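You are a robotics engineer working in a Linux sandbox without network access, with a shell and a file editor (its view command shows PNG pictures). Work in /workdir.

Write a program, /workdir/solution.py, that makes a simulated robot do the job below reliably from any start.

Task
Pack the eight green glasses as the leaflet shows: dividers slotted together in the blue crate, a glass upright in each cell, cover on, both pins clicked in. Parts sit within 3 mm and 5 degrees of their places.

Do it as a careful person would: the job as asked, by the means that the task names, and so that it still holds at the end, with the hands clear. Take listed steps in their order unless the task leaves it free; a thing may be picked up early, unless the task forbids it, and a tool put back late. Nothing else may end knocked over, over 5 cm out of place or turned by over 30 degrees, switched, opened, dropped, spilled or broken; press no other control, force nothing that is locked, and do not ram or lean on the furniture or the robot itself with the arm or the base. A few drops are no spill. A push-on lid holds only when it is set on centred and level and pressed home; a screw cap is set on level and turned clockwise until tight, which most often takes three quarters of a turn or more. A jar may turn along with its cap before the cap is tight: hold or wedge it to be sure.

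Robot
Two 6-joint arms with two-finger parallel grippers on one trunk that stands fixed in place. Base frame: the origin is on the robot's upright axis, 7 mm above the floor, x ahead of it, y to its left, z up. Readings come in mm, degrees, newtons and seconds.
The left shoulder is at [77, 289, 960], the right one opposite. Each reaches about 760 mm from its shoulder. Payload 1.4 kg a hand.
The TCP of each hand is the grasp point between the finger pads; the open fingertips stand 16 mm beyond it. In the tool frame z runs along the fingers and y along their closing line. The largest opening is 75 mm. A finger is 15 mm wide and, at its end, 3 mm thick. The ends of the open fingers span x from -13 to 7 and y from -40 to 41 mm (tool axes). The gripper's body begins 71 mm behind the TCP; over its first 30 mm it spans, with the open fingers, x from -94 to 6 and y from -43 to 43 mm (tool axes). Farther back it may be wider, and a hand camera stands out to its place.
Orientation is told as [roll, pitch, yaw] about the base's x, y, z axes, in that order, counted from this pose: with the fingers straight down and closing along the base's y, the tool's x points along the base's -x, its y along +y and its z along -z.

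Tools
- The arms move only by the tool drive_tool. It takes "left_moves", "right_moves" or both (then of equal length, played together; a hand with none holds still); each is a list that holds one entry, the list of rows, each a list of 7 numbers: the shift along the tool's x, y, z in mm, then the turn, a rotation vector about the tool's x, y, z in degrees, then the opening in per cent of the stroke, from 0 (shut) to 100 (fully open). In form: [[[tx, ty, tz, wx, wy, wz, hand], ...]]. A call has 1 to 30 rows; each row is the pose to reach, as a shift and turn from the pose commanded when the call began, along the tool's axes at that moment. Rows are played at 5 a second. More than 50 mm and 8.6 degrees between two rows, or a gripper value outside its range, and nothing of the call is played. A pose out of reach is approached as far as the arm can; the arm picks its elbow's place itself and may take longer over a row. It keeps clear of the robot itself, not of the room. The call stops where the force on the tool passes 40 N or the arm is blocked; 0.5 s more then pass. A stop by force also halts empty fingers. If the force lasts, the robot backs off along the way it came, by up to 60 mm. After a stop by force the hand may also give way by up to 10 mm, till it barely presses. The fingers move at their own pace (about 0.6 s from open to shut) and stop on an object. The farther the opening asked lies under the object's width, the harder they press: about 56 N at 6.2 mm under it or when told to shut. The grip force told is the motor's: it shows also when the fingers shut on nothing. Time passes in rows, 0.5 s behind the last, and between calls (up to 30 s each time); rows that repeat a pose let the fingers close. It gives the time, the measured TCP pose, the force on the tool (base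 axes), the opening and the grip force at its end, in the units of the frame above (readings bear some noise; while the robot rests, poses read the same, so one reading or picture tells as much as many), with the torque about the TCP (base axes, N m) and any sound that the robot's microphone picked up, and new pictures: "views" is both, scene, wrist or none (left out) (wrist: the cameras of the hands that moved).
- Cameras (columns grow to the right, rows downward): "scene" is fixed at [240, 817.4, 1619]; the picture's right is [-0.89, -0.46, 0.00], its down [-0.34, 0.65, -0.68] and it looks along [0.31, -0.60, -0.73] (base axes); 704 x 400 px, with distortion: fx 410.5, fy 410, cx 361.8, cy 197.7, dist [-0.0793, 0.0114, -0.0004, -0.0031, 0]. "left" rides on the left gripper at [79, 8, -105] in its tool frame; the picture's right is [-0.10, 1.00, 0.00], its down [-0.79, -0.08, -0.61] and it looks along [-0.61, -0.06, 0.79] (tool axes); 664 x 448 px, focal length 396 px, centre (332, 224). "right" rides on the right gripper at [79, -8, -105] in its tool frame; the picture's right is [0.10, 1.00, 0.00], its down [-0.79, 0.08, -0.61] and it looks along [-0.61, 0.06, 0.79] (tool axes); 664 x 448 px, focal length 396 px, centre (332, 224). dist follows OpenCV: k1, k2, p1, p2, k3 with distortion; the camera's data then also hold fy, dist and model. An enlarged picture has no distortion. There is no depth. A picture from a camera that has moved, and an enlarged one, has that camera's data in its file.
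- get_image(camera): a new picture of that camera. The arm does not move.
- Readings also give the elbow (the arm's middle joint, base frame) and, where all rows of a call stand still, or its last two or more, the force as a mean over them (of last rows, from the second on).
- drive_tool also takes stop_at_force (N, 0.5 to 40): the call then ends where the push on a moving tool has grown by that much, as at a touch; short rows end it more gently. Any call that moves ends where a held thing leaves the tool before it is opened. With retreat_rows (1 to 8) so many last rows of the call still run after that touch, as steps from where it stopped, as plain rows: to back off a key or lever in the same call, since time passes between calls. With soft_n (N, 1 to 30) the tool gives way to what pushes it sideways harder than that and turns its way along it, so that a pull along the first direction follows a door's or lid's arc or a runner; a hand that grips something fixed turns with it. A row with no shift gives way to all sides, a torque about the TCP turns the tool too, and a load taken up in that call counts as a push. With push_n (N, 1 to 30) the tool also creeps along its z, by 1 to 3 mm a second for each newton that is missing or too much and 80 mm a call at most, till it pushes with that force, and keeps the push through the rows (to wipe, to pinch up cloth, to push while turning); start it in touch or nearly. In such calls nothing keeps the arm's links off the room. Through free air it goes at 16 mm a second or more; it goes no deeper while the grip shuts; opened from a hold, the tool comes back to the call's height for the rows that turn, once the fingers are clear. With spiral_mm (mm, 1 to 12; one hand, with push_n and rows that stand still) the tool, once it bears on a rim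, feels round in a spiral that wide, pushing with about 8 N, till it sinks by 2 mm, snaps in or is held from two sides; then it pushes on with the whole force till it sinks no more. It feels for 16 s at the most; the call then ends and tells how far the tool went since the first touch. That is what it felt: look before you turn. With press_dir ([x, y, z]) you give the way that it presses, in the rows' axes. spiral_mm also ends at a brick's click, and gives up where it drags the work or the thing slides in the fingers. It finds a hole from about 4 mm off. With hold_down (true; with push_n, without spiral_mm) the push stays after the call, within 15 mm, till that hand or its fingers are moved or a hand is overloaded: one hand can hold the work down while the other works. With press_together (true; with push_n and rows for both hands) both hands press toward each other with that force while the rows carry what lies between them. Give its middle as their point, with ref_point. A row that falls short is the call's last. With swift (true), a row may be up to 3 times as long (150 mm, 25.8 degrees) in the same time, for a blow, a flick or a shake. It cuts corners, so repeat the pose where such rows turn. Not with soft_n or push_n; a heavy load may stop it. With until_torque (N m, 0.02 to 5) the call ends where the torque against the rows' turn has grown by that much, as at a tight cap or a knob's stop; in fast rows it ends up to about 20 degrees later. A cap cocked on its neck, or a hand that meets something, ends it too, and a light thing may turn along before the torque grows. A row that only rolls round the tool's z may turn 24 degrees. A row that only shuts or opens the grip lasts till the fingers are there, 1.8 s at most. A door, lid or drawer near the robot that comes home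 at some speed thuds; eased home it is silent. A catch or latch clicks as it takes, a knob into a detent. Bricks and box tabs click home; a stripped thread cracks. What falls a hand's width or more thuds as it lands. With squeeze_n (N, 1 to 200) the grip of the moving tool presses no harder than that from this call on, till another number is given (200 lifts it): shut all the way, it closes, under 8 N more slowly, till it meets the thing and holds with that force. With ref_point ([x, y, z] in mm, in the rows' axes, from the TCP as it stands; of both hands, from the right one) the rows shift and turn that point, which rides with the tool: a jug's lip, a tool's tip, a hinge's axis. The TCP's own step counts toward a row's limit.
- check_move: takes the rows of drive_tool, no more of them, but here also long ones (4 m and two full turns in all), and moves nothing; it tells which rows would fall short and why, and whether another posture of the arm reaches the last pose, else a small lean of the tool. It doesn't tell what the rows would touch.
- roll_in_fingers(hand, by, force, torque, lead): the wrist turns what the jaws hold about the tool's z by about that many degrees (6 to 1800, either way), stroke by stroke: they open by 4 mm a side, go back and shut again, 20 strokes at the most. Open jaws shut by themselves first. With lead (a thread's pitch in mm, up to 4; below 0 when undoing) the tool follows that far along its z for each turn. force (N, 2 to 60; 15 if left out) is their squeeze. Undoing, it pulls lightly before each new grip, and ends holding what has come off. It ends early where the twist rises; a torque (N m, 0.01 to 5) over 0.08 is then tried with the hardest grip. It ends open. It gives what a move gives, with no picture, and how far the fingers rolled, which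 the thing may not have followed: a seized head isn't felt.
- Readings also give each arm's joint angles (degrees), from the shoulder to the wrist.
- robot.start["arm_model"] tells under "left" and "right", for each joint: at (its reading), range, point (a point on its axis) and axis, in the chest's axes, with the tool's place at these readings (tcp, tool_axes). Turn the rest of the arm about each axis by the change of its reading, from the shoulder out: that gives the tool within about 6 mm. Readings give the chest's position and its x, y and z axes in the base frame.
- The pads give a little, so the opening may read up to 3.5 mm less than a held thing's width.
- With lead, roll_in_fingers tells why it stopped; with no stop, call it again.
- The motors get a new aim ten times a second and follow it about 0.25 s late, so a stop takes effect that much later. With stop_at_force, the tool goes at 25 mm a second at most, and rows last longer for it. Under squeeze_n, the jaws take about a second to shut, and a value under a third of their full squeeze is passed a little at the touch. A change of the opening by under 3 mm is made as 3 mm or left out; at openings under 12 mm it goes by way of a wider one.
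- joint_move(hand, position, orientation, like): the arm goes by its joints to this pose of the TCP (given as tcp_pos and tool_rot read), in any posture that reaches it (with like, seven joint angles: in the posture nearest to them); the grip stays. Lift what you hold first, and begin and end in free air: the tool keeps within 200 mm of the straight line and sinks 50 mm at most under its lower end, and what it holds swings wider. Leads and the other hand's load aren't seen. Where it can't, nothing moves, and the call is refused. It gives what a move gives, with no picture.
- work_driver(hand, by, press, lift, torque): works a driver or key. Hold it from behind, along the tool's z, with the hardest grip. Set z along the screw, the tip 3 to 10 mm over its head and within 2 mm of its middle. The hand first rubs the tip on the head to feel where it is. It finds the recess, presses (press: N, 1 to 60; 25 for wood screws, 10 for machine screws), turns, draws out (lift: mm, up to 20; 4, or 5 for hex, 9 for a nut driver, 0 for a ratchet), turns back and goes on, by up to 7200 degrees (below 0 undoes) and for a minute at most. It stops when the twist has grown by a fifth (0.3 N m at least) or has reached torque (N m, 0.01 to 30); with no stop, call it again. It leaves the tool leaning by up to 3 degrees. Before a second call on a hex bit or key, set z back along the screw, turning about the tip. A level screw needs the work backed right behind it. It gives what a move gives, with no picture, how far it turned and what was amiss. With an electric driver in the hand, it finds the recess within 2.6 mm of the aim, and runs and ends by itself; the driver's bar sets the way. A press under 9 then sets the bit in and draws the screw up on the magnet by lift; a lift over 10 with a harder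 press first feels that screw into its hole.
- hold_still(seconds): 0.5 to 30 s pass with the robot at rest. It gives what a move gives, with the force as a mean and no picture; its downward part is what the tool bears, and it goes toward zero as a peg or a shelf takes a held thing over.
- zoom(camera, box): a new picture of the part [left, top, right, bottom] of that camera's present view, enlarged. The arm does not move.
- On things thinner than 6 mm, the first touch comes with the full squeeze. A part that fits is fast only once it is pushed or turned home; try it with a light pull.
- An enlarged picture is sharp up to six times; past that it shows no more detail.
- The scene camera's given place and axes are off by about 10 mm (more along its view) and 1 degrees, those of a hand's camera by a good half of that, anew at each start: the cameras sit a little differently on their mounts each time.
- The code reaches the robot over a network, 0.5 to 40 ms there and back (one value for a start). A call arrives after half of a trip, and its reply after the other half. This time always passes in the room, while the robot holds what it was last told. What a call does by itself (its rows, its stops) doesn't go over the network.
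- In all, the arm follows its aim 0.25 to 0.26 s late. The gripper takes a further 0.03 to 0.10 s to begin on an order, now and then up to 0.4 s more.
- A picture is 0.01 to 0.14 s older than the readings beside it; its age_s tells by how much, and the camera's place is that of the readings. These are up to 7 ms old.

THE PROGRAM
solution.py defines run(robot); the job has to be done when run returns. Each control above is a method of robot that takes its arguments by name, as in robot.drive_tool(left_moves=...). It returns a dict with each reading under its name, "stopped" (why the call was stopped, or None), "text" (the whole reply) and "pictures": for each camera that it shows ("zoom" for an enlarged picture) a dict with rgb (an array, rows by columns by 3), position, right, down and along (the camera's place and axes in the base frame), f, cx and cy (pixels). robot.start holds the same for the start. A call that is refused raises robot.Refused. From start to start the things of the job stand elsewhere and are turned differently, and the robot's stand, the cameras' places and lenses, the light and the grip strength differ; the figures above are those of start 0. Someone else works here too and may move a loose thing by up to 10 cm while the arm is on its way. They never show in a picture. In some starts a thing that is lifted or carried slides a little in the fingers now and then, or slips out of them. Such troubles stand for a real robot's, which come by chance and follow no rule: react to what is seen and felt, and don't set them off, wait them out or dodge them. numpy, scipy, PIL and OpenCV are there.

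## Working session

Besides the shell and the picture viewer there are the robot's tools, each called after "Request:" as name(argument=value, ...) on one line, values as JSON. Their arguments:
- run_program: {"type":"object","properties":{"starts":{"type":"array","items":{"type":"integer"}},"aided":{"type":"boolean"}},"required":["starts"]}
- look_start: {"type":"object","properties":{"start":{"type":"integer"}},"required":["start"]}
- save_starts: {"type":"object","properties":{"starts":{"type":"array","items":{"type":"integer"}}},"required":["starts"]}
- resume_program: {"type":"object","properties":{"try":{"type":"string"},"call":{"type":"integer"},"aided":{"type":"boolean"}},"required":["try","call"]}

Start 0 reads:
time_s: 0.0
left_tcp_pos: [315.0, 113.2, 963.2]
left_tool_rot: [0.2, -0.2, 0.0]
left_ft_force: [0.8, 1.2, -0.3]
left_wrist_torque: [-0.01, -0.05, 0.0]
left_gripper_width: 75.0
left_gripper_force: 0.1
left_joint angles: [32.1, 17.6, 0.0, 87.9, 74.4, 90.3, 32.1]
left_elbow: [145.0, 246.9, 1212.0]
right_tcp_pos: [228.7, -489.9, 1013.4]
right_tool_rot: [-0.7, 0.3, -0.1]
right_ft_force: [0.5, -0.5, -0.9]
right_wrist_torque: [0.03, -0.03, 0.05]
right_gripper_width: 75.0
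right_gripper_force: 0.1
right_joint angles: [-41.3, 2.9, 0.0, 94.1, 82.7, 90.7, -41.2]
right_elbow: [85.0, -321.9, 1224.1]
chest position: [-0.1, 0.1, 960.0]
chest axes: [[1.0, -0.0003, 0.0], [0.0003, 1.0, 0.0], [0.0, 0.0, 1.0]]
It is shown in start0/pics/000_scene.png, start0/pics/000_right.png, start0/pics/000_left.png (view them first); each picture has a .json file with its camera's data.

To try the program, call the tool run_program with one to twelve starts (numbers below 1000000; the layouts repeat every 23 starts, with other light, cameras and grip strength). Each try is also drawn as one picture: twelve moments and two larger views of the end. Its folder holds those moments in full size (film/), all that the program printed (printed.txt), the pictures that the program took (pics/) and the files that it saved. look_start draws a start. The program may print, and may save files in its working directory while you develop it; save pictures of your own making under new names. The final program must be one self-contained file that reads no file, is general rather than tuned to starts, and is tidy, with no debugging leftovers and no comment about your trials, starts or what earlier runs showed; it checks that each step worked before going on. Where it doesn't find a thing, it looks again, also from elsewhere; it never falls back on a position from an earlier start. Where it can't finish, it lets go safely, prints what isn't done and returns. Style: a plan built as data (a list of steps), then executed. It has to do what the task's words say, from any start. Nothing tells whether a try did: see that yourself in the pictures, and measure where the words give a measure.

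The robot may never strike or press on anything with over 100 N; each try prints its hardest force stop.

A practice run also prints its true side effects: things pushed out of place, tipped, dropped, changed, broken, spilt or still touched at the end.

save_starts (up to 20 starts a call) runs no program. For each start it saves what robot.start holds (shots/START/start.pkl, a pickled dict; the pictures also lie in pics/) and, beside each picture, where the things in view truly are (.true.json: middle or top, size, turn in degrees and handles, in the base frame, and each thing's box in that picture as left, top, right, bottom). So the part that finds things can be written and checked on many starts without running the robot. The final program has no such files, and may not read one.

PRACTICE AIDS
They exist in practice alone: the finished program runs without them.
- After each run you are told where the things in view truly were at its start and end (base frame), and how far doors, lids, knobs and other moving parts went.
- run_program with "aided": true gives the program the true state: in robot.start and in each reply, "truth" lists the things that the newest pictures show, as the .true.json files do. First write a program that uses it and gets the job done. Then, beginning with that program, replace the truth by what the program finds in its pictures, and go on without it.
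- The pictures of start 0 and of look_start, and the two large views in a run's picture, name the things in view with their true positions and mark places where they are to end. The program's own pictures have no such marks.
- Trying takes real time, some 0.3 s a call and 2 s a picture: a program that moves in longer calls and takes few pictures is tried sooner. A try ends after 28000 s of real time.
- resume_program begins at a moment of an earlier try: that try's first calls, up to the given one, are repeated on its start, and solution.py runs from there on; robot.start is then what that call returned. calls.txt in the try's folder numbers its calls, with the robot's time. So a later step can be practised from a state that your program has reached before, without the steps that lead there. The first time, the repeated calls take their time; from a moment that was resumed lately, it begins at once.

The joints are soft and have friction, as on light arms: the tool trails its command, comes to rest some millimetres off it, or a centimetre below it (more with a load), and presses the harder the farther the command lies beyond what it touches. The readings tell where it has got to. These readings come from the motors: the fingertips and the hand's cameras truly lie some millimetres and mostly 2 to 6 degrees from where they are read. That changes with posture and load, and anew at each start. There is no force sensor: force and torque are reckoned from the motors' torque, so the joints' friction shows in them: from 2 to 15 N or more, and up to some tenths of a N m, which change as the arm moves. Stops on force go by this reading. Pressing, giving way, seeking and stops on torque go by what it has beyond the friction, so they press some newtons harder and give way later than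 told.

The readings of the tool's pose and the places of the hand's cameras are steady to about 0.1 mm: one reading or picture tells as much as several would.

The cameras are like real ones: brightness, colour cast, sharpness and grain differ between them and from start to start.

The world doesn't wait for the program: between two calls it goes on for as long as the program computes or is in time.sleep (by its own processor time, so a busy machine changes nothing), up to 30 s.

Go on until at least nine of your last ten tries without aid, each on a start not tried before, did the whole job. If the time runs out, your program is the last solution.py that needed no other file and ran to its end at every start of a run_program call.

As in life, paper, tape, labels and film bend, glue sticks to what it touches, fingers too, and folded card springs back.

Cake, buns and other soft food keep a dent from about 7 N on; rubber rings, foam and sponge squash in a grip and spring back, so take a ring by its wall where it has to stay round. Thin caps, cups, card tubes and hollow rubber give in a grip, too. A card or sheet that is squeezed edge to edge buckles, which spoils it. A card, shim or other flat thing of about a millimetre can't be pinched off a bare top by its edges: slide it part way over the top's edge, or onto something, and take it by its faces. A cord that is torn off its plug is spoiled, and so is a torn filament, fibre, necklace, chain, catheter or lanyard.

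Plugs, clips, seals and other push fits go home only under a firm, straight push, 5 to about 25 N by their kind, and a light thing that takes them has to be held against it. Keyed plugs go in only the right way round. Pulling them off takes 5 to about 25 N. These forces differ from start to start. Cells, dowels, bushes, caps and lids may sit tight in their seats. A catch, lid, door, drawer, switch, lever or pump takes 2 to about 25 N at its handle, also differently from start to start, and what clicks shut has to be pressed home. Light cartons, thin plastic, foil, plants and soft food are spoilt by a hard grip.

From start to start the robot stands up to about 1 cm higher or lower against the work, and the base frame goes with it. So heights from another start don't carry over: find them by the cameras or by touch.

```bash
cd /workdir; ls -laR . | head -50; cat start0/pics/*.json; nproc; free -g; python3 -V
```

```text
.:
total 16
drwxr-xr-x  4 agent agent 4096 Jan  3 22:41 .
drwxr-xr-x 22 root  root  4096 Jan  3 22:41 ..
drwxr-xr-x  2 agent agent 4096 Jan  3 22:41 pics
drwxr-xr-x  3 agent agent 4096 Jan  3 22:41 start0

./pics:
total 8
drwxr-xr-x 2 agent agent 4096 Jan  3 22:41 .
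drwxr-xr-x 4 agent agent 4096 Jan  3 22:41 ..

./start0:
total 12
drwxr-xr-x 3 agent agent 4096 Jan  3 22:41 .
drwxr-xr-x 4 agent agent 4096 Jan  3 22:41 ..
drwxr-xr-x 2 agent agent 4096 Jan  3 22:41 pics

./start0/pics:
total 1264
drwxr-xr-x 2 agent agent   4096 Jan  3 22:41 .
drwxr-xr-x 3 agent agent   4096 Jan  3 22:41 ..
-rw-r--r-- 1 agent agent    196 Jan  1  1970 000_left.json
-rw-r--r-- 1 agent agent 449576 Jan  1  1970 000_left.png
-rw-r--r-- 1 agent agent    197 Jan  1  1970 000_right.json
-rw-r--r-- 1 agent agent 403834 Jan  1  1970 000_right.png
-rw-r--r-- 1 agent agent    277 Jan  1  1970 000_scene.json
-rw-r--r-- 1 agent agent 414388 Jan  1  1970 000_scene.png
{"position": [236.0, 119.7, 1067.9], "right": [0.0986, 0.9951, 0.004], "down": [0.7845, -0.0802, 0.6149], "along": [0.6122, -0.0576, -0.7886], "f": 396.5, "cx": 332.0, "cy": 224.0, "age_s": 0.136}{"position": [149.6, -495.8, 1119.3], "right": [-0.0946, 0.9955, -0.0114], "down": [0.7894, 0.082, 0.6084], "along": [0.6066, 0.0485, -0.7935], "f": 396.5, "cx": 332.0, "cy": 224.0, "age_s": 0.118}{"position": [240.0, 817.4, 1619.0], "right": [-0.8868, -0.4622, 0.0], "down": [-0.3387, 0.6497, -0.6806], "along": [0.3146, -0.6035, -0.7327], "f": 410.5, "cx": 361.8, "cy": 197.7, "fy": 410.0, "dist": [-0.0793, 0.0114, -0.0004, -0.0031, 0], "model": "radial", "age_s": 0.114}2
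               total        used        free      shared  buff/cache   available
Mem:               3           0           3           0           0           3
Swap:              0           0           0
Python 3.13.15
```

View /workdir/start0/pics/000_scene.png

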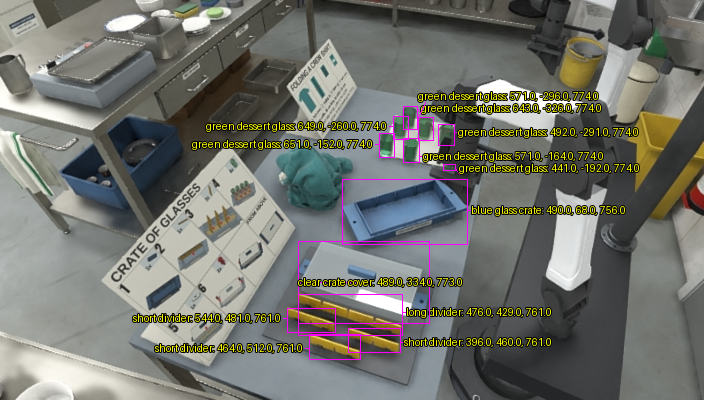

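View /workdir/start0/pics/000_right.png

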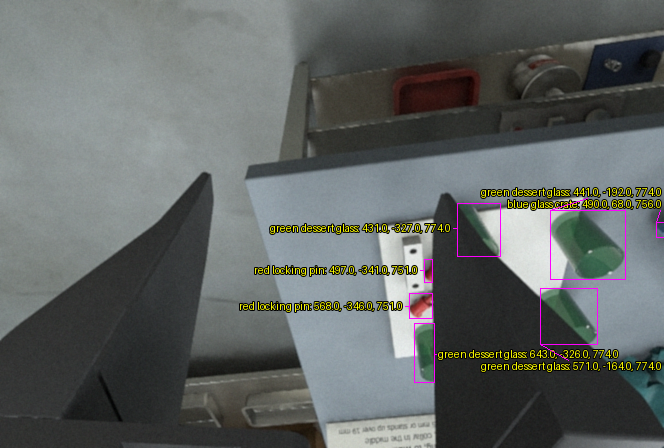

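View /workdir/start0/pics/000_left.png

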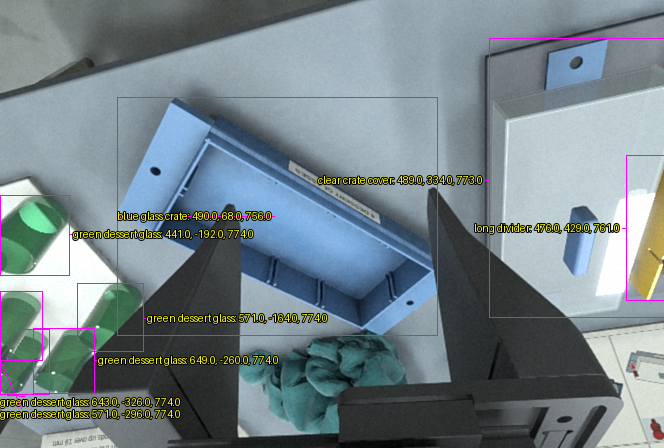

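Request:
save_starts(starts=[0,1,2,3,4,5,6,7,8,9,10,11,12,13,14,15,16,17,18,19])

```text
shots/0: start.pkl, pics/000_scene.true.json, pics/000_right.true.json, pics/000_left.true.json
shots/1: start.pkl, pics/000_scene.true.json, pics/000_right.true.json, pics/000_left.true.json
shots/2: start.pkl, pics/000_scene.true.json, pics/000_right.true.json, pics/000_left.true.json
shots/3: start.pkl, pics/000_scene.true.json, pics/000_right.true.json, pics/000_left.true.json
shots/4: start.pkl, pics/000_scene.true.json, pics/000_right.true.json, pics/000_left.true.json
shots/5: start.pkl, pics/000_scene.true.json, pics/000_right.true.json, pics/000_left.true.json
shots/6: start.pkl, pics/000_scene.true.json, pics/000_right.true.json, pics/000_left.true.json
shots/7: start.pkl, pics/000_scene.true.json, pics/000_right.true.json, pics/000_left.true.json
shots/8: start.pkl, pics/000_scene.true.json, pics/000_right.true.json, pics/000_left.true.json
shots/9: start.pkl, pics/000_scene.true.json, pics/000_right.true.json, pics/000_left.true.json
shots/10: start.pkl, pics/000_scene.true.json, pics/000_right.true.json, pics/000_left.true.json
shots/11: start.pkl, pics/000_scene.true.json, pics/000_right.true.json, pics/000_left.true.json
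shots/12: start.pkl, pics/000_scene.true.json, pics/000_right.true.json, pics/000_left.true.json
shots/13: start.pkl, pics/000_scene.true.json, pics/000_right.true.json, pics/000_left.true.json
shots/14: start.pkl, pics/000_scene.true.json, pics/000_right.true.json, pics/000_left.true.json
shots/15: start.pkl, pics/000_scene.true.json, pics/000_right.true.json, pics/000_left.true.json
shots/16: start.pkl, pics/000_scene.true.json, pics/000_right.true.json, pics/000_left.true.json
shots/17: start.pkl, pics/000_scene.true.json, pics/000_right.true.json, pics/000_left.true.json
shots/18: start.pkl, pics/000_scene.true.json, pics/000_right.true.json, pics/000_left.true.json
shots/19: start.pkl, pics/000_scene.true.json, pics/000_right.true.json, pics/000_left.true.json
```

```bash
cd /workdir; cat > solution.py <<'E'
import numpy as np, pickle
from PIL import Image
def run(robot):
    s=robot.start
    for k,v in s.items():
        if k!='pictures': print(k, v)
    print([a for a in dir(robot) if not a.startswith('__')])
    for i,box in enumerate([[90,140,310,370],[100,200,220,300],[170,150,290,250],[140,260,260,370],[200,200,310,300],[280,30,370,130],[330,170,480,250],[280,230,440,390],[370,90,470,180]]):
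        r=robot.zoom(camera='scene',box=box)
        print(r['text'])
        print({k:(v.shape if k=='rgb' else v) for k,v in r['pictures']['zoom'].items()})
E
```

```text
(no output)
```

Request:
run_program(starts=[0], aided=true)

```text
start 0: the program ran to its end; ended at 0 s after 9 calls; force stops 0; side effects: none; picture: runs/002_start0/film.png
truly, at the start (base frame, mm): blue glass crate middle [490.0, 68.0, 756.0], turned -131.0 degrees; long divider middle [476.0, 429.0, 761.0], turned 8.0 degrees; short divider middle [544.0, 481.0, 761.0], turned 8.0 degrees; short divider middle [396.0, 460.0, 761.0], turned 8.0 degrees; short divider middle [464.0, 512.0, 761.0], turned 8.0 degrees; green dessert glass middle [651.0, -152.0, 774.0], turned 30.0 degrees; green dessert glass middle [649.0, -260.0, 774.0], turned -79.0 degrees; green dessert glass middle [643.0, -326.0, 774.0], turned 13.0 degrees; green dessert glass middle [571.0, -164.0, 774.0], turned -126.0 degrees; green dessert glass middle [571.0, -296.0, 774.0], turned -165.0 degrees; green dessert glass middle [441.0, -192.0, 774.0], turned 98.0 degrees; green dessert glass middle [431.0, -327.0, 774.0], turned 120.0 degrees; green dessert glass middle [492.0, -291.0, 774.0], turned -79.0 degrees; clear crate cover middle [489.0, 334.0, 773.0], turned 8.0 degrees; red locking pin middle [497.0, -341.0, 751.0], turned 116.0 degrees; red locking pin middle [568.0, -346.0, 751.0], turned 95.0 degrees
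truly, at the end (base frame, mm): blue glass crate middle [490.0, 68.0, 756.0], turned -131.0 degrees; long divider middle [476.0, 429.0, 761.0], turned 8.0 degrees; short divider middle [544.0, 481.0, 761.0], turned 8.0 degrees; short divider middle [396.0, 460.0, 761.0], turned 8.0 degrees; short divider middle [464.0, 512.0, 761.0], turned 8.0 degrees; green dessert glass middle [651.0, -152.0, 774.0], turned 30.0 degrees; green dessert glass middle [649.0, -260.0, 774.0], turned -79.0 degrees; green dessert glass middle [643.0, -326.0, 774.0], turned 13.0 degrees; green dessert glass middle [571.0, -164.0, 774.0], turned -126.0 degrees; green dessert glass middle [571.0, -296.0, 774.0], turned -165.0 degrees; green dessert glass middle [441.0, -192.0, 774.0], turned 98.0 degrees; green dessert glass middle [431.0, -327.0, 774.0], turned 120.0 degrees; green dessert glass middle [492.0, -291.0, 774.0], turned -79.0 degrees; clear crate cover middle [489.0, 334.0, 773.0], turned 8.0 degrees; red locking pin middle [497.0, -341.0, 751.0], turned 116.0 degrees; red locking pin middle [568.0, -346.0, 751.0], turned 95.0 degrees
]), 'f': 678.3, 'cx': 628.9, 'cy': 98.3, 'age_s': 0.131, 'rgb': (397, 704, 3)}
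3.83 times; it has an f, cx and cy of its own
{'position': array([ 240. ,  817.4, 1619. ]), 'right': array([-0.8868, -0.4622,  0.    ]), 'down': array([-0.3387,  0.6497, -0.6806]), 'along': array([ 0.3146, -0.6035, -0.7327]), 'f': 1570.6, 'cx': 1141.6, 'cy': -9.0, 'age_s': 0.137, 'rgb': (397, 704, 3)}
3.90 times; it has an f, cx and cy of its own
{'position': array([ 240. ,  817.4, 1619. ]), 'right': array([-0.8868, -0.4622,  0.    ]), 'down': array([-0.3387,  0.6497, -0.6806]), 'along': array([ 0.3146, -0.6035, -0.7327]), 'f': 1601.0, 'cx': 871.4, 'cy': 188.9, 'age_s': 0.134, 'rgb': (397, 704, 3)}
3.42 times; it has an f, cx and cy of its own
{'position': array([ 240. ,  817.4, 1619. ]), 'right': array([-0.8868, -0.4622,  0.    ]), 'down': array([-0.3387,  0.6497, -0.6806]), 'along': array([ 0.3146, -0.6035, -0.7327]), 'f': 1405.8, 'cx': 918.9, 'cy': -215.1, 'age_s': 0.107, 'rgb': (397, 704, 3)}
3.90 times; it has an f, cx and cy of its own
{'position': array([ 240. ,  817.4, 1619. ]), 'right': array([-0.8868, -0.4622,  0.    ]), 'down': array([-0.3387,  0.6497, -0.6806]), 'along': array([ 0.3146, -0.6035, -0.7327]), 'f': 1601.0, 'cx': 772.8, 'cy': -9.1, 'age_s': 0.137, 'rgb': (397, 704, 3)}
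3.87 times; it has an f, cx and cy of its own
{'position': array([ 240. ,  817.4, 1619. ]), 'right': array([-0.8868, -0.4622,  0.    ]), 'down': array([-0.3387,  0.6497, -0.6806]), 'along': array([ 0.3146, -0.6035, -0.7327]), 'f': 1589.8, 'cx': 495.7, 'cy': 659.8, 'age_s': 0.133, 'rgb': (397, 704, 3)}
4.65 times; it has an f, cx and cy of its own
{'position': array([ 240. ,  817.4, 1619. ]), 'right': array([-0.8868, -0.4622,  0.    ]), 'down': array([-0.3387,  0.6497, -0.6806]), 'along': array([ 0.3146, -0.6035, -0.7327]), 'f': 1909.4, 'cx': 147.9, 'cy': 140.3, 'age_s': 0.107, 'rgb': (397, 704, 3)}
2.41 times; it has an f, cx and cy of its own
{'position': array([ 240. ,  817.4, 1619. ]), 'right': array([-0.8868, -0.4622,  0.    ]), 'down': array([-0.3387,  0.6497, -0.6806]), 'along': array([ 0.3146, -0.6035, -0.7327]), 'f': 989.7, 'cx': 355.3, 'cy': -78.1, 'age_s': 0.113, 'rgb': (397, 704, 3)}
4.34 times; it has an f, cx and cy of its own
{'position': array([ 240. ,  817.4, 1619. ]), 'right': array([-0.8868, -0.4622,  0.    ]), 'down': array([-0.3387,  0.6497, -0.6806]), 'along': array([ 0.3146, -0.6035, -0.7327]), 'f': 1781.0, 'cx': 95.9, 'cy': 473.5, 'age_s': 0.11, 'rgb': (397, 704, 3)}
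```

```bash
cd /workdir; ls -R runs | head -60; head -c 9000 runs/002_start0/printed.txt; cat shots/0/pics/000_scene.true.json; cat runs/002_start0/calls.txt
```

```text
runs:
002_start0

runs/002_start0:
calls.txt
film
film.png
pics
printed.txt
solution.py

runs/002_start0/film:
00_0s.png
01_0s.png
02_0s.png
03_0s.png
04_0s.png
05_0s.png
06_0s.png
07_0s.png
08_0s.png
09_0s.png
10_0s.png
11_0s.png

runs/002_start0/pics:
000_left.json
000_left.png
000_right.json
000_right.png
000_scene.json
000_scene.png
001_zoom.json
001_zoom.png
002_zoom.json
002_zoom.png
003_zoom.json
003_zoom.png
004_zoom.json
004_zoom.png
005_zoom.json
005_zoom.png
006_zoom.json
006_zoom.png
007_zoom.json
007_zoom.png
008_zoom.json
008_zoom.png
009_zoom.json
009_zoom.png
stopped None
text time_s: 0.0
left_tcp_pos: [315.0, 113.2, 963.2]
left_tool_rot: [0.2, -0.2, 0.0]
left_ft_force: [0.8, 1.2, -0.3]
left_wrist_torque: [-0.01, -0.05, 0.0]
left_gripper_width: 75.0
left_gripper_force: 0.1
left_joint angles: [32.1, 17.6, 0.0, 87.9, 74.4, 90.3, 32.1]
left_elbow: [145.0, 246.9, 1212.0]
right_tcp_pos: [228.7, -489.9, 1013.4]
right_tool_rot: [-0.7, 0.3, -0.1]
right_ft_force: [0.5, -0.5, -0.9]
right_wrist_torque: [0.03, -0.03, 0.05]
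right_gripper_width: 75.0
right_gripper_force: 0.1
right_joint angles: [-41.3, 2.9, 0.0, 94.1, 82.7, 90.7, -41.2]
right_elbow: [85.0, -321.9, 1224.1]
chest position: [-0.1, 0.1, 960.0]
chest axes: [[1.0, -0.0003, 0.0], [0.0003, 1.0, 0.0], [0.0, 0.0, 1.0]]
time_s 0.0
left_tcp_pos [315.0, 113.2, 963.2]
left_tool_rot [0.2, -0.2, 0.0]
left_ft_force [0.8, 1.2, -0.3]
left_wrist_torque [-0.01, -0.05, 0.0]
left_gripper_width 75.0
left_gripper_force 0.1
left_joint angles [32.1, 17.6, 0.0, 87.9, 74.4, 90.3, 32.1]
left_elbow [145.0, 246.9, 1212.0]
right_tcp_pos [228.7, -489.9, 1013.4]
right_tool_rot [-0.7, 0.3, -0.1]
right_ft_force [0.5, -0.5, -0.9]
right_wrist_torque [0.03, -0.03, 0.05]
right_gripper_width 75.0
right_gripper_force 0.1
right_joint angles [-41.3, 2.9, 0.0, 94.1, 82.7, 90.7, -41.2]
right_elbow [85.0, -321.9, 1224.1]
chest position [-0.1, 0.1, 960.0]
chest axes [[1.0, -0.0003, 0.0], [0.0003, 1.0, 0.0], [0.0, 0.0, 1.0]]
truth [{'name': 'blue glass crate', 'centre': [490.0, 68.0, 756.0], 'size': [331.0, 135.0, 46.0], 'yaw': -131.0, 'tilt': 0, 'foot_top_z': [733.0, 779.0]}, {'name': 'long divider', 'centre': [476.0, 429.0, 761.0], 'size': [252.0, 3.0, 40.0], 'yaw': 8.0, 'tilt': 0, 'foot_top_z': [741.0, 781.0]}, {'name': 'short divider', 'centre': [544.0, 481.0, 761.0], 'size': [116.0, 3.0, 40.0], 'yaw': 8.0, 'tilt': 0, 'foot_top_z': [741.0, 781.0]}, {'name': 'short divider', 'centre': [396.0, 460.0, 761.0], 'size': [116.0, 3.0, 40.0], 'yaw': 8.0, 'tilt': 0, 'foot_top_z': [741.0, 781.0]}, {'name': 'short divider', 'centre': [464.0, 512.0, 761.0], 'size': [116.0, 3.0, 40.0], 'yaw': 8.0, 'tilt': 0, 'foot_top_z': [741.0, 781.0]}, {'name': 'green dessert glass', 'centre': [651.0, -152.0, 774.0], 'size': [49.0, 47.0, 66.0], 'yaw': 30.0, 'tilt': 0, 'foot_top_z': [741.0, 807.0]},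 {'name': 'green dessert glass', 'centre': [649.0, -260.0, 774.0], 'size': [49.0, 47.0, 66.0], 'yaw': -79.0, 'tilt': 0, 'foot_top_z': [741.0, 807.0]}, {'name': 'green dessert glass', 'centre': [643.0, -326.0, 774.0], 'size': [49.0, 47.0, 66.0], 'yaw': 13.0, 'tilt': 0, 'foot_top_z': [741.0, 807.0]}, {'name': 'green dessert glass', 'centre': [571.0, -164.0, 774.0], 'size': [49.0, 47.0, 66.0], 'yaw': -126.0, 'tilt': 0, 'foot_top_z': [741.0, 807.0]}, {'name': 'green dessert glass', 'centre': [571.0, -296.0, 774.0], 'size': [49.0, 47.0, 66.0], 'yaw': -165.0, 'tilt': 0, 'foot_top_z': [741.0, 807.0]}, {'name': 'green dessert glass', 'centre': [441.0, -192.0, 774.0], 'size': [49.0, 47.0, 66.0], 'yaw': 98.0, 'tilt': 0, 'foot_top_z': [741.0, 807.0]}, {'name': 'green dessert glass', 'centre': [431.0, -327.0, 774.0], 'size': [49.0, 47.0, 66.0], 'yaw': 120.0, 'tilt': 0, 'foot_top_z': [741.0, 807.0]}, {'name': 'green dessert glass', 'centre': [492.0, -291.0, 774.0], 'size': [49.0, 47.0, 66.0], 'yaw': -79.0, 'tilt': 0, 'foot_top_z': [741.0, 807.0]}, {'name': 'clear crate cover', 'centre': [489.0, 334.0, 773.0], 'size': [331.0, 133.0, 65.0], 'yaw': 8.0, 'tilt': 0, 'foot_top_z': [741.0, 806.0]}, {'name': 'red locking pin', 'centre': [497.0, -341.0, 751.0], 'size': [21.0, 21.0, 42.0], 'yaw': 116.0, 'tilt': 87, 'foot_top_z': [739.0, 763.0]}, {'name': 'red locking pin', 'centre': [568.0, -346.0, 751.0], 'size': [21.0, 21.0, 42.0], 'yaw': 95.0, 'tilt': 87, 'foot_top_z': [739.0, 763.0]}]
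arm_model {'left': {'at': [32.07, 17.63, 0.0, 87.9, 74.41, 90.25, 32.05], 'range': [[-148.0, 173.0], [-88.0, 118.0], [0.0, 0.0], [2.0, 175.0], [-88.0, 88.0], [2.0, 178.0], [-118.0, 118.0]], 'point': [[60.0, 300.0, -40.9], [76.9, 289.4, 0.0], [76.9, 289.4, 0.0], [144.7, 246.9, 251.6], [358.3, 113.0, 243.8], [391.9, 92.0, 169.9], [358.5, 113.1, 134.5]], 'axis': [[0.0, 0.0, -1.0], [0.531, 0.8474, 0.0], [0.0, 0.0, 0.0], [0.531, 0.8474, 0.0], [0.531, 0.8474, 0.0], [0.8474, -0.531, 0.0011], [-0.0033, -0.0031, 1.0]], 'slides': [False, False, False, False, False, False, False], 'tcp': [315.0, 113.6, 3.4], 'tool_axes': [[-1.0, 0.0003, -0.0033], [0.0003, 1.0, 0.0032], [0.0033, 0.0031, -1.0]]}, 'right': {'at': [-41.33, 2.92, 0.0, 94.07, 82.74, 90.69, -41.22], 'range': [[-148.0, 173.0], [-88.0, 118.0], [0.0, 0.0], [2.0, 175.0], [-88.0, 88.0], [2.0, 178.0], [-118.0, 118.0]], 'point': [[60.0, -300.0, -40.9], [75.0, -313.2, 0.0], [75.0, -313.2, 0.0], [85.1, -322.1, 263.7], [273.2, -487.5, 293.4], [303.1, -513.8, 219.6], [273.3, -488.2, 184.1]], 'axis': [[0.0, 0.0, 1.0], [0.6604, 0.7509, 0.0], [0.0, 0.0, 0.0], [0.6604, 0.7509, 0.0], [0.6604, 0.7509, 0.0], [-0.7509, 0.6604, -0.0047], [-0.0044, -0.0122, -0.9999]], 'slides': [False, False, False, False, False, False, False], 'tcp': [228.7, -489.7, 53.3], 'tool_axes': [[-1.0, 0.0019, 0.0044], [0.0019, 0.9999, -0.0122], [-0.0044, -0.0122, -0.9999]]}}
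['Refused', '_answer', '_n', 'start']
1.65 times; it has an f, cx and cy of its own
{'position': array([ 240. ,  817.4, 1619. ]), 'right': array([-0.8868, -0.4622,  0.    ]), 'down': array([-0.3387,  0.6497, -0.6806]), 'along': array([ 0.3146, -0.6035, -0.7327]), 'f': 678.3, 'cx': 628.9, 'cy': 98.3, 'age_s': 0.131, 'rgb': (397, 704, 3)}
3.83 times; it has an f, cx and cy of its own
{'position': array([ 240. ,  817.4, 1619. ]), 'right': array([-0.8868, -0.4622,  0.    ]), 'down': array([-0.3387,  0.6497, -0.6806]), 'along': array([ 0.3146, -0.6035, -0.7327]), 'f': 1570.6, 'cx': 1141.6, 'cy': -9.0, 'age_s': 0.137, 'rgb': (397, 704, 3)}
3.90 times; it has an f, cx and cy of its own
{'position': array([ 240. ,  817.4, 1619. ]), 'right': array([-0.8868, -0.4622,  0.    ]), 'down': array([-0.3387,  0.6497, -0.6806]), 'along': array([ 0.3146, -0.6035, -0.7327]), 'f': 1601.0, 'cx': 871.4, 'cy': 188.9, 'age_s': 0.134, 'rgb': (397, 704, 3)}
3.42 times; it has an f, cx and cy of its own
{'position': array([ 240. ,  817.4, 1619. ]), 'right': array([-0.8868, -0.4622,  0.    ]), 'down': array([-0.3387,  0.6497, -0.6806]), 'along': array([ 0.3146, -0.6035, -0.7327]), 'f': 1405.8, 'cx': 918.9, 'cy': -215.1, 'age_s': 0.107, 'rgb': (397, 704, 3)}
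3.90 times; it has an f, cx and cy of its own
{'position': array([ 240. ,  817.4, 1619. ]), 'right': array([-0.8868, -0.4622,  0.    ]), 'down': array([-0.3387,  0.6497, -0.6806]), 'along': array([ 0.3146, -0.6035, -0.7327]), 'f': 1601.0, 'cx': 772.8, 'cy': -9.1, 'age_s': 0.137, 'rgb': (397, 704, 3)}
3.87 times; it has an f, cx and cy of its own
{'position': array([ 240. ,  817.4, 1619. ]), 'right': array([-0.8868, -0.4622,  0.    ]), 'down': array([-0.3387,  0.6497, -0.6806]), 'along': array([ 0.3146, -0.6035, -0.7327]), 'f': 1589.8, 'cx': 495.7, 'cy': 659.8, 'age_s': 0.133, 'rgb': (397, 704, 3)}
4.65 times; it has an f, cx and cy of its own
{'position': array([ 240. ,  817.4, 1619. ]), 'right': array([-0.8868, -0.4622,  0.    ]), 'down': array([-0.3387,  0.6497, -0.6806]), 'along': array([ 0.3146, -0.6035, -0.7327]), 'f': 1909.4, 'cx': 147.9, 'cy': 140.3, 'age_s': 0.107, 'rgb': (397, 704, 3)}
2.41 times; it has an f, cx and cy of its own
{'position': array([ 240. ,  817.4, 1619. ]), 'right': array([-0.8868, -0.4622,  0.    ]), 'down': array([-0.3387,  0.6497, -0.6806]), 'along': array([ 0.3146, -0.6035, -0.7327]), 'f': 989.7, 'cx': 355.3, 'cy': -78.1, 'age_s': 0.113, 'rgb': (397, 704, 3)}
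4.34 times; it has an f, cx and cy of its own
{'position': array([ 240. ,  817.4, 1619. ]), 'right': array([-0.8868, -0.4622,  0.    ]), 'down': array([-0.3387,  0.6497, -0.6806]), 'along': array([ 0.3146, -0.6035, -0.7327]), 'f': 1781.0, 'cx': 95.9, 'cy': 473.5, 'age_s': 0.11, 'rgb': (397, 704, 3)}
{"time_s": 0.0, "things": [{"name": "blue glass crate", "centre": [490.0, 68.0, 756.0], "size": [331.0, 135.0, 46.0], "yaw": -131.0, "tilt": 0, "foot_top_z": [733.0, 779.0], "box": [342, 179, 467, 244]}, {"name": "long divider", "centre": [476.0, 429.0, 761.0], "size": [252.0, 3.0, 40.0], "yaw": 8.0, "tilt": 0, "foot_top_z": [741.0, 781.0], "box": [298, 294, 402, 335]}, {"name": "short divider", "centre": [544.0, 481.0, 761.0], "size": [116.0, 3.0, 40.0], "yaw": 8.0, "tilt": 0, "foot_top_z": [741.0, 781.0], "box": [287, 308, 335, 332]}, {"name": "short divider", "centre": [396.0, 460.0, 761.0], "size": [116.0, 3.0, 40.0], "yaw": 8.0, "tilt": 0, "foot_top_z": [741.0, 781.0], "box": [348, 328, 400, 352]}, {"name": "short divider", "centre": [464.0, 512.0, 761.0], "size": [116.0, 3.0, 40.0], "yaw": 8.0, "tilt": 0, "foot_top_z": [741.0, 781.0], "box": [309, 334, 360, 359]}, {"name": "green dessert glass", "centre": [651.0, -152.0, 774.0], "size": [49.0, 47.0, 66.0], "yaw": 30.0, "tilt": 0, "foot_top_z": [741.0, 807.0], "box": [379, 133, 394, 157]}, {"name": "green dessert glass", "centre": [649.0, -260.0, 774.0], "size": [49.0, 47.0, 66.0], "yaw": -79.0, "tilt": 0, "foot_top_z": [741.0, 807.0], "box": [393, 116, 408, 139]}, {"name": "green dessert glass", "centre": [643.0, -326.0, 774.0], "size": [49.0, 47.0, 66.0], "yaw": 13.0, "tilt": 0, "foot_top_z": [741.0, 807.0], "box": [403, 106, 417, 129]}, {"name": "green dessert glass", "centre": [571.0, -164.0, 774.0], "size": [49.0, 47.0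, 66.0], "yaw": -126.0, "tilt": 0, "foot_top_z": [741.0, 807.0], "box": [403, 138, 419, 162]}, {"name": "green dessert glass", "centre": [571.0, -296.0, 774.0], "size": [49.0, 47.0, 66.0], "yaw": -165.0, "tilt": 0, "foot_top_z": [741.0, 807.0], "box": [418, 117, 433, 140]}, {"name": "green dessert glass", "centre": [441.0, -192.0, 774.0], "size": [49.0, 47.0, 66.0], "yaw": 98.0, "tilt": 0, "foot_top_z": [741.0, 807.0], "box": [443, 164, 455, 170]}, {"name": "green dessert glass", "centre": [431.0, -327.0, 774.0], "size": [49.0, 47.0, 66.0], "yaw": 120.0, "tilt": 0, "foot_top_z": [741.0, 807.0]}, {"name": "green dessert glass", "centre": [492.0, -291.0, 774.0], "size": [49.0, 47.0, 66.0], "yaw": -79.0, "tilt": 0, "foot_top_z": [741.0, 807.0], "box": [438, 124, 454, 145]}, {"name": "clear crate cover", "centre": [489.0, 334.0, 773.0], "size": [331.0, 133.0, 65.0], "yaw": 8.0, "tilt": 0, "foot_top_z": [741.0, 806.0], "box": [298, 241, 429, 323]}, {"name": "red locking pin", "centre": [497.0, -341.0, 751.0], "size": [21.0, 21.0, 42.0], "yaw": 116.0, "tilt": 87, "foot_top_z": [739.0, 763.0]}, {"name": "red locking pin", "centre": [568.0, -346.0, 751.0], "size": [21.0, 21.0, 42.0], "yaw": 95.0, "tilt": 87, "foot_top_z": [739.0, 763.0]}]}1 0.1 s zoom
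2 0.1 s zoom
3 0.1 s zoom
4 0.2 s zoom
5 0.2 s zoom
6 0.2 s zoom
7 0.3 s zoom
8 0.3 s zoom
9 0.3 s zoom
```

View /workdir/runs/002_start0/film.png

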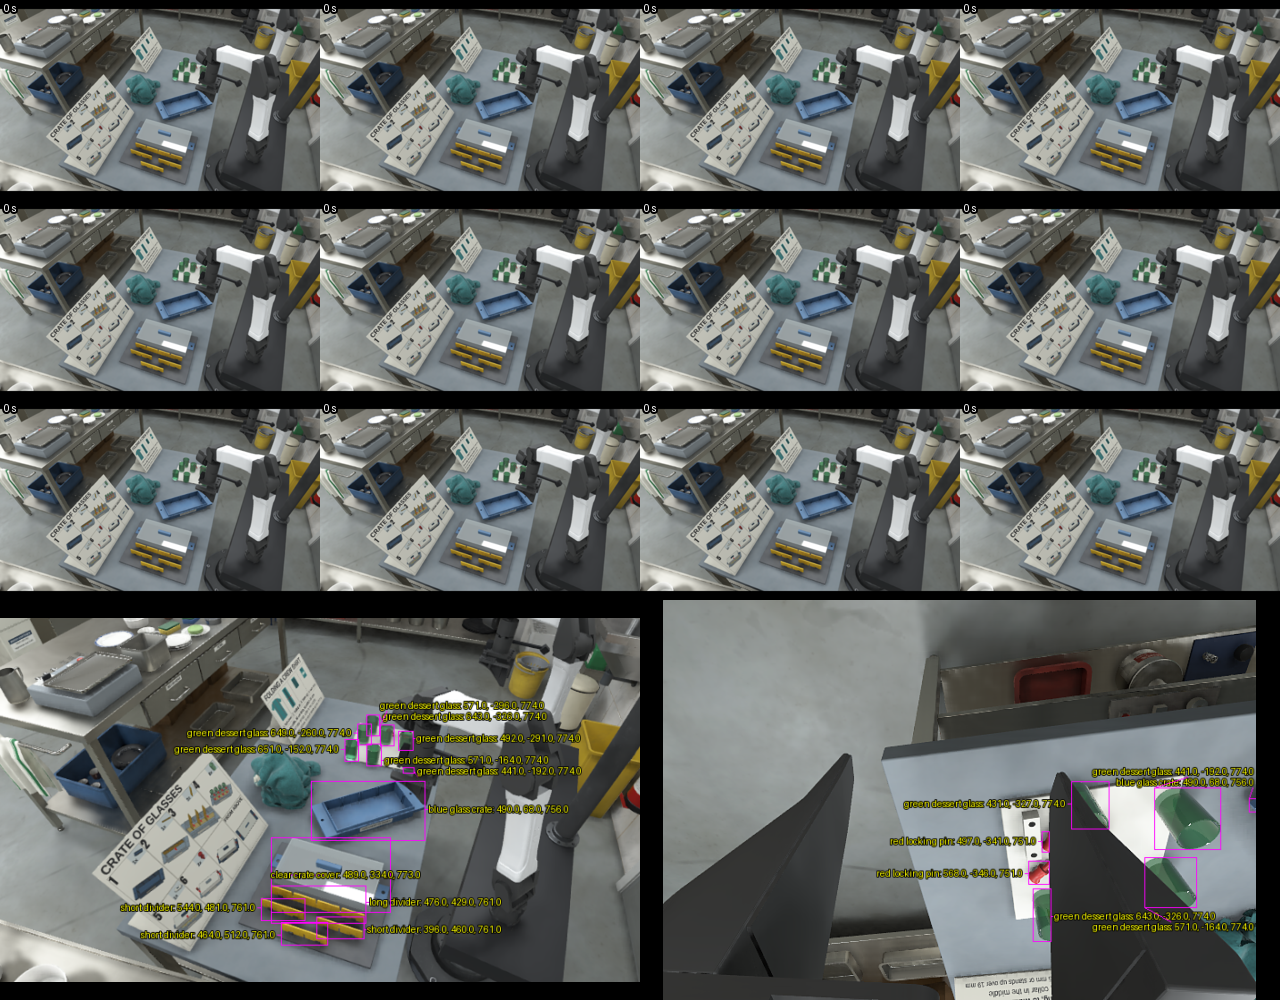

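```bash
cd /workdir; mkdir -p tools view; cat > tools/mont.py <<'E'
import sys
from PIL import Image, ImageDraw
def mont(files,out,cols=2,scale=1.0,label=True):
    ims=[Image.open(f).convert('RGB') if isinstance(f,str) else f for f in files]
    ims=[i.resize((int(i.width*scale),int(i.height*scale)),Image.LANCZOS) for i in ims]
    w=max(i.width for i in ims);h=max(i.height for i in ims)
    rows=(len(ims)+cols-1)//cols
    M=Image.new('RGB',(w*cols,h*rows))
    for k,i in enumerate(ims):
        if label and isinstance(files[k],str):
            ImageDraw.Draw(i).text((3,3),files[k][-40:],fill=(255,255,0))
        M.paste(i,((k%cols)*w,(k//cols)*h))
    M.save(out)
if __name__=='__main__':
    mont(sys.argv[4:],sys.argv[1],int(sys.argv[2]),float(sys.argv[3]))
E
P=runs/002_start0/pics; python3 tools/mont.py view/a.png 2 1 $P/002_zoom.png $P/003_zoom.png $P/004_zoom.png $P/005_zoom.png $P/007_zoom.png $P/008_zoom.png
python3 - <<'E'
import json,glob,pickle
for s in range(20):
    T={}
    L=json.load(open(f'shots/{s}/pics/000_scene.true.json'))['things']
    st=pickle.load(open(f'shots/{s}/start.pkl','rb'))
    print(s, 'cam',st['pictures']['scene']['position'], st['left_tcp_pos'], st['right_tcp_pos'],len(L))
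    for t in L:
        if 'dessert' not in t['name']: print('    ',t['name'],t['centre'],t['size'],t['yaw'],t['tilt'],t['foot_top_z'])
    print('    glasses',[(t['centre'][:2],t['tilt']) for t in L if 'dessert' in t['name']], set(str(t['size']) for t in L if 'dessert' in t['name']))
    if s>=6: break
E
```

```text
0 cam [ 240.   817.4 1619. ] [315.0, 113.2, 963.2] [228.7, -489.9, 1013.4] 16
     blue glass crate [490.0, 68.0, 756.0] [331.0, 135.0, 46.0] -131.0 0 [733.0, 779.0]
     long divider [476.0, 429.0, 761.0] [252.0, 3.0, 40.0] 8.0 0 [741.0, 781.0]
     short divider [544.0, 481.0, 761.0] [116.0, 3.0, 40.0] 8.0 0 [741.0, 781.0]
     short divider [396.0, 460.0, 761.0] [116.0, 3.0, 40.0] 8.0 0 [741.0, 781.0]
     short divider [464.0, 512.0, 761.0] [116.0, 3.0, 40.0] 8.0 0 [741.0, 781.0]
     clear crate cover [489.0, 334.0, 773.0] [331.0, 133.0, 65.0] 8.0 0 [741.0, 806.0]
     red locking pin [497.0, -341.0, 751.0] [21.0, 21.0, 42.0] 116.0 87 [739.0, 763.0]
     red locking pin [568.0, -346.0, 751.0] [21.0, 21.0, 42.0] 95.0 87 [739.0, 763.0]
    glasses [([651.0, -152.0], 0), ([649.0, -260.0], 0), ([643.0, -326.0], 0), ([571.0, -164.0], 0), ([571.0, -296.0], 0), ([441.0, -192.0], 0), ([431.0, -327.0], 0), ([492.0, -291.0], 0)] {'[49.0, 47.0, 66.0]'}
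1 cam [ 438.8  793.5 1426.9] [273.2, 8.0, 963.7] [307.3, -334.6, 1028.8] 16
     blue glass crate [477.0, -85.0, 755.0] [331.0, 135.0, 46.0] 0.0 0 [732.0, 778.0]
     long divider [543.0, 263.0, 760.0] [252.0, 3.0, 40.0] -7.0 0 [740.0, 780.0]
     short divider [622.0, 296.0, 760.0] [116.0, 3.0, 40.0] -7.0 0 [740.0, 780.0]
     short divider [473.0, 313.0, 760.0] [116.0, 3.0, 40.0] -7.0 0 [740.0, 780.0]
     short divider [553.0, 346.0, 760.0] [116.0, 3.0, 40.0] -7.0 0 [740.0, 780.0]
     clear crate cover [517.0, 118.0, 773.0] [331.0, 133.0, 65.0] 5.0 0 [740.0, 805.0]
     red locking pin [316.0, -344.0, 744.0] [21.0, 21.0, 42.0] 169.0 67 [724.0, 763.0]
     red locking pin [276.0, -366.0, 742.0] [21.0, 21.0, 42.0] 137.0 87 [728.0, 756.0]
    glasses [([560.0, -362.0], 0), ([584.0, -269.0], 0), ([536.0, -539.0], 0), ([461.0, -257.0], 0), ([482.0, -379.0], 0), ([451.0, -517.0], 0), ([401.0, -343.0], 0), ([392.0, -423.0], 0)] {'[49.0, 47.0, 66.0]'}
2 cam [-476.8 1071.4 2043.6] [294.9, 412.0, 995.9] [308.2, -246.4, 1021.7] 16
     blue glass crate [444.0, 17.0, 768.0] [331.0, 135.0, 46.0] 1.0 0 [745.0, 791.0]
     long divider [444.0, 423.0, 773.0] [252.0, 3.0, 40.0] 7.0 0 [753.0, 793.0]
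     short divider [514.0, 473.0, 773.0] [116.0, 3.0, 40.0] 7.0 0 [753.0, 793.0]
     short divider [365.0, 456.0, 773.0] [116.0, 3.0, 40.0] 7.0 0 [753.0, 793.0]
     short divider [435.0, 507.0, 773.0] [116.0, 3.0, 40.0] 7.0 0 [753.0, 793.0]
     clear crate cover [455.0, 328.0, 786.0] [331.0, 133.0, 65.0] 7.0 0 [753.0, 818.0]
     red locking pin [521.0, -380.0, 763.0] [21.0, 21.0, 42.0] 12.0 87 [751.0, 775.0]
     red locking pin [441.0, -391.0, 763.0] [21.0, 21.0, 42.0] -132.0 87 [750.0, 776.0]
    glasses [([516.0, -111.0], 0), ([584.0, -268.0], 0), ([629.0, -361.0], 0), ([501.0, -216.0], 0), ([517.0, -316.0], 0), ([343.0, -309.0], 19), ([386.0, -186.0], 0), ([425.0, -285.0], 0)] {'[49.0, 47.0, 66.0]'}
3 cam [ -606.6 -1050.2  1911.1] [296.4, 402.3, 971.7] [309.0, -244.2, 1000.4] 16
     blue glass crate [387.0, 21.0, 766.0] [331.0, 135.0, 46.0] 82.0 0 [743.0, 789.0]
     long divider [383.0, 391.0, 771.0] [252.0, 3.0, 40.0] 7.0 0 [751.0, 791.0]
     short divider [453.0, 442.0, 771.0] [116.0, 3.0, 40.0] 7.0 0 [751.0, 791.0]
     short divider [304.0, 425.0, 771.0] [116.0, 3.0, 40.0] 7.0 0 [751.0, 791.0]
     short divider [374.0, 475.0, 771.0] [116.0, 3.0, 40.0] 7.0 0 [751.0, 791.0]
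     clear crate cover [394.0, 296.0, 783.0] [331.0, 133.0, 65.0] 7.0 0 [751.0, 816.0]
     red locking pin [550.0, -349.0, 760.0] [21.0, 21.0, 42.0] 12.0 87 [746.0, 775.0]
     red locking pin [348.0, -406.0, 760.0] [21.0, 21.0, 42.0] -136.0 87 [746.0, 775.0]
    glasses [([551.0, -202.0], 0), ([576.0, -270.0], 0), ([619.0, -353.0], 16), ([471.0, -209.0], 0), ([477.0, -288.0], 0), ([484.0, -368.0], 0), ([391.0, -215.0], 0), ([358.0, -302.0], 0)] {'[49.0, 47.0, 66.0]'}
4 cam [ 440.7 -583.7 1661.3] [228.4, 497.7, 968.4] [287.6, -421.7, 967.1] 16
     blue glass crate [397.0, 205.0, 762.0] [331.0, 135.0, 46.0] 55.0 0 [739.0, 785.0]
     long divider [308.0, 545.0, 767.0] [252.0, 3.0, 40.0] 14.0 0 [747.0, 787.0]
     short divider [370.0, 605.0, 767.0] [116.0, 3.0, 40.0] 14.0 0 [747.0, 787.0]
     short divider [225.0, 568.0, 767.0] [116.0, 3.0, 40.0] 14.0 0 [747.0, 787.0]
     short divider [287.0, 627.0, 767.0] [116.0, 3.0, 40.0] 14.0 0 [747.0, 787.0]
     clear crate cover [332.0, 452.0, 779.0] [331.0, 133.0, 65.0] 14.0 0 [747.0, 812.0]
     red locking pin [466.0, -207.0, 769.0] [21.0, 21.0, 42.0] -76.0 0 [748.0, 790.0]
     red locking pin [405.0, -69.0, 756.0] [21.0, 21.0, 42.0] 91.0 87 [743.0, 769.0]
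    glasses [([562.0, -17.0], 0), ([582.0, -95.0], 0), ([632.0, -188.0], 0), ([482.0, 15.0], 19), ([504.0, -115.0], 0), ([524.0, -192.0], 0), ([327.0, -90.0], 16), ([385.0, -152.0], 0)] {'[49.0, 47.0, 66.0]'}
5 cam [  46.7 -484.  1759.3] [307.4, 378.1, 960.0] [292.3, -262.7, 964.1] 16
     blue glass crate [432.0, -42.0, 757.0] [331.0, 135.0, 46.0] -179.0 0 [734.0, 780.0]
     long divider [445.0, 365.0, 762.0] [252.0, 3.0, 40.0] -4.0 0 [742.0, 782.0]
     short divider [523.0, 402.0, 762.0] [116.0, 3.0, 40.0] -4.0 0 [742.0, 782.0]
     short divider [373.0, 411.0, 762.0] [116.0, 3.0, 40.0] -4.0 0 [742.0, 782.0]
     short divider [450.0, 448.0, 762.0] [116.0, 3.0, 40.0] -4.0 0 [742.0, 782.0]
     clear crate cover [439.0, 269.0, 774.0] [331.0, 133.0, 65.0] -4.0 0 [742.0, 807.0]
     red locking pin [366.0, -412.0, 764.0] [21.0, 21.0, 42.0] -92.0 0 [743.0, 785.0]
     red locking pin [306.0, -410.0, 764.0] [21.0, 21.0, 42.0] -92.0 0 [743.0, 785.0]
    glasses [([511.0, -257.0], 0), ([523.0, -323.0], 0), ([530.0, -423.0], 0), ([521.0, -182.0], 0), ([380.0, -335.0], 0), ([426.0, -414.0], 0), ([329.0, -223.0], 0), ([264.0, -332.0], 18)] {'[49.0, 47.0, 66.0]'}
6 cam [ 234.7 1396.4 2045.1] [270.6, 38.8, 962.1] [300.9, -254.6, 1023.9] 16
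     blue glass crate [488.0, 59.0, 754.0] [331.0, 135.0, 46.0] 176.0 0 [731.0, 777.0]
     long divider [562.0, 354.0, 759.0] [252.0, 3.0, 40.0] -9.0 0 [739.0, 779.0]
     short divider [643.0, 384.0, 759.0] [116.0, 3.0, 40.0] -9.0 0 [739.0, 779.0]
     short divider [494.0, 407.0, 759.0] [116.0, 3.0, 40.0] -9.0 0 [739.0, 779.0]
     short divider [575.0, 437.0, 759.0] [116.0, 3.0, 40.0] -9.0 0 [739.0, 779.0]
     clear crate cover [547.0, 259.0, 772.0] [331.0, 133.0, 65.0] -9.0 0 [739.0, 804.0]
     red locking pin [277.0, -336.0, 749.0] [21.0, 21.0, 42.0] -107.0 87 [735.0, 763.0]
     red locking pin [343.0, -284.0, 749.0] [21.0, 21.0, 42.0] -40.0 87 [736.0, 762.0]
    glasses [([513.0, -258.0], 0), ([495.0, -336.0], 0), ([529.0, -424.0], 22), ([459.0, -181.0], 11), ([417.0, -319.0], 0), ([407.0, -409.0], 0), ([374.0, -203.0], 0), ([271.0, -225.0], 21)] {'[49.0, 47.0, 66.0]'}
```

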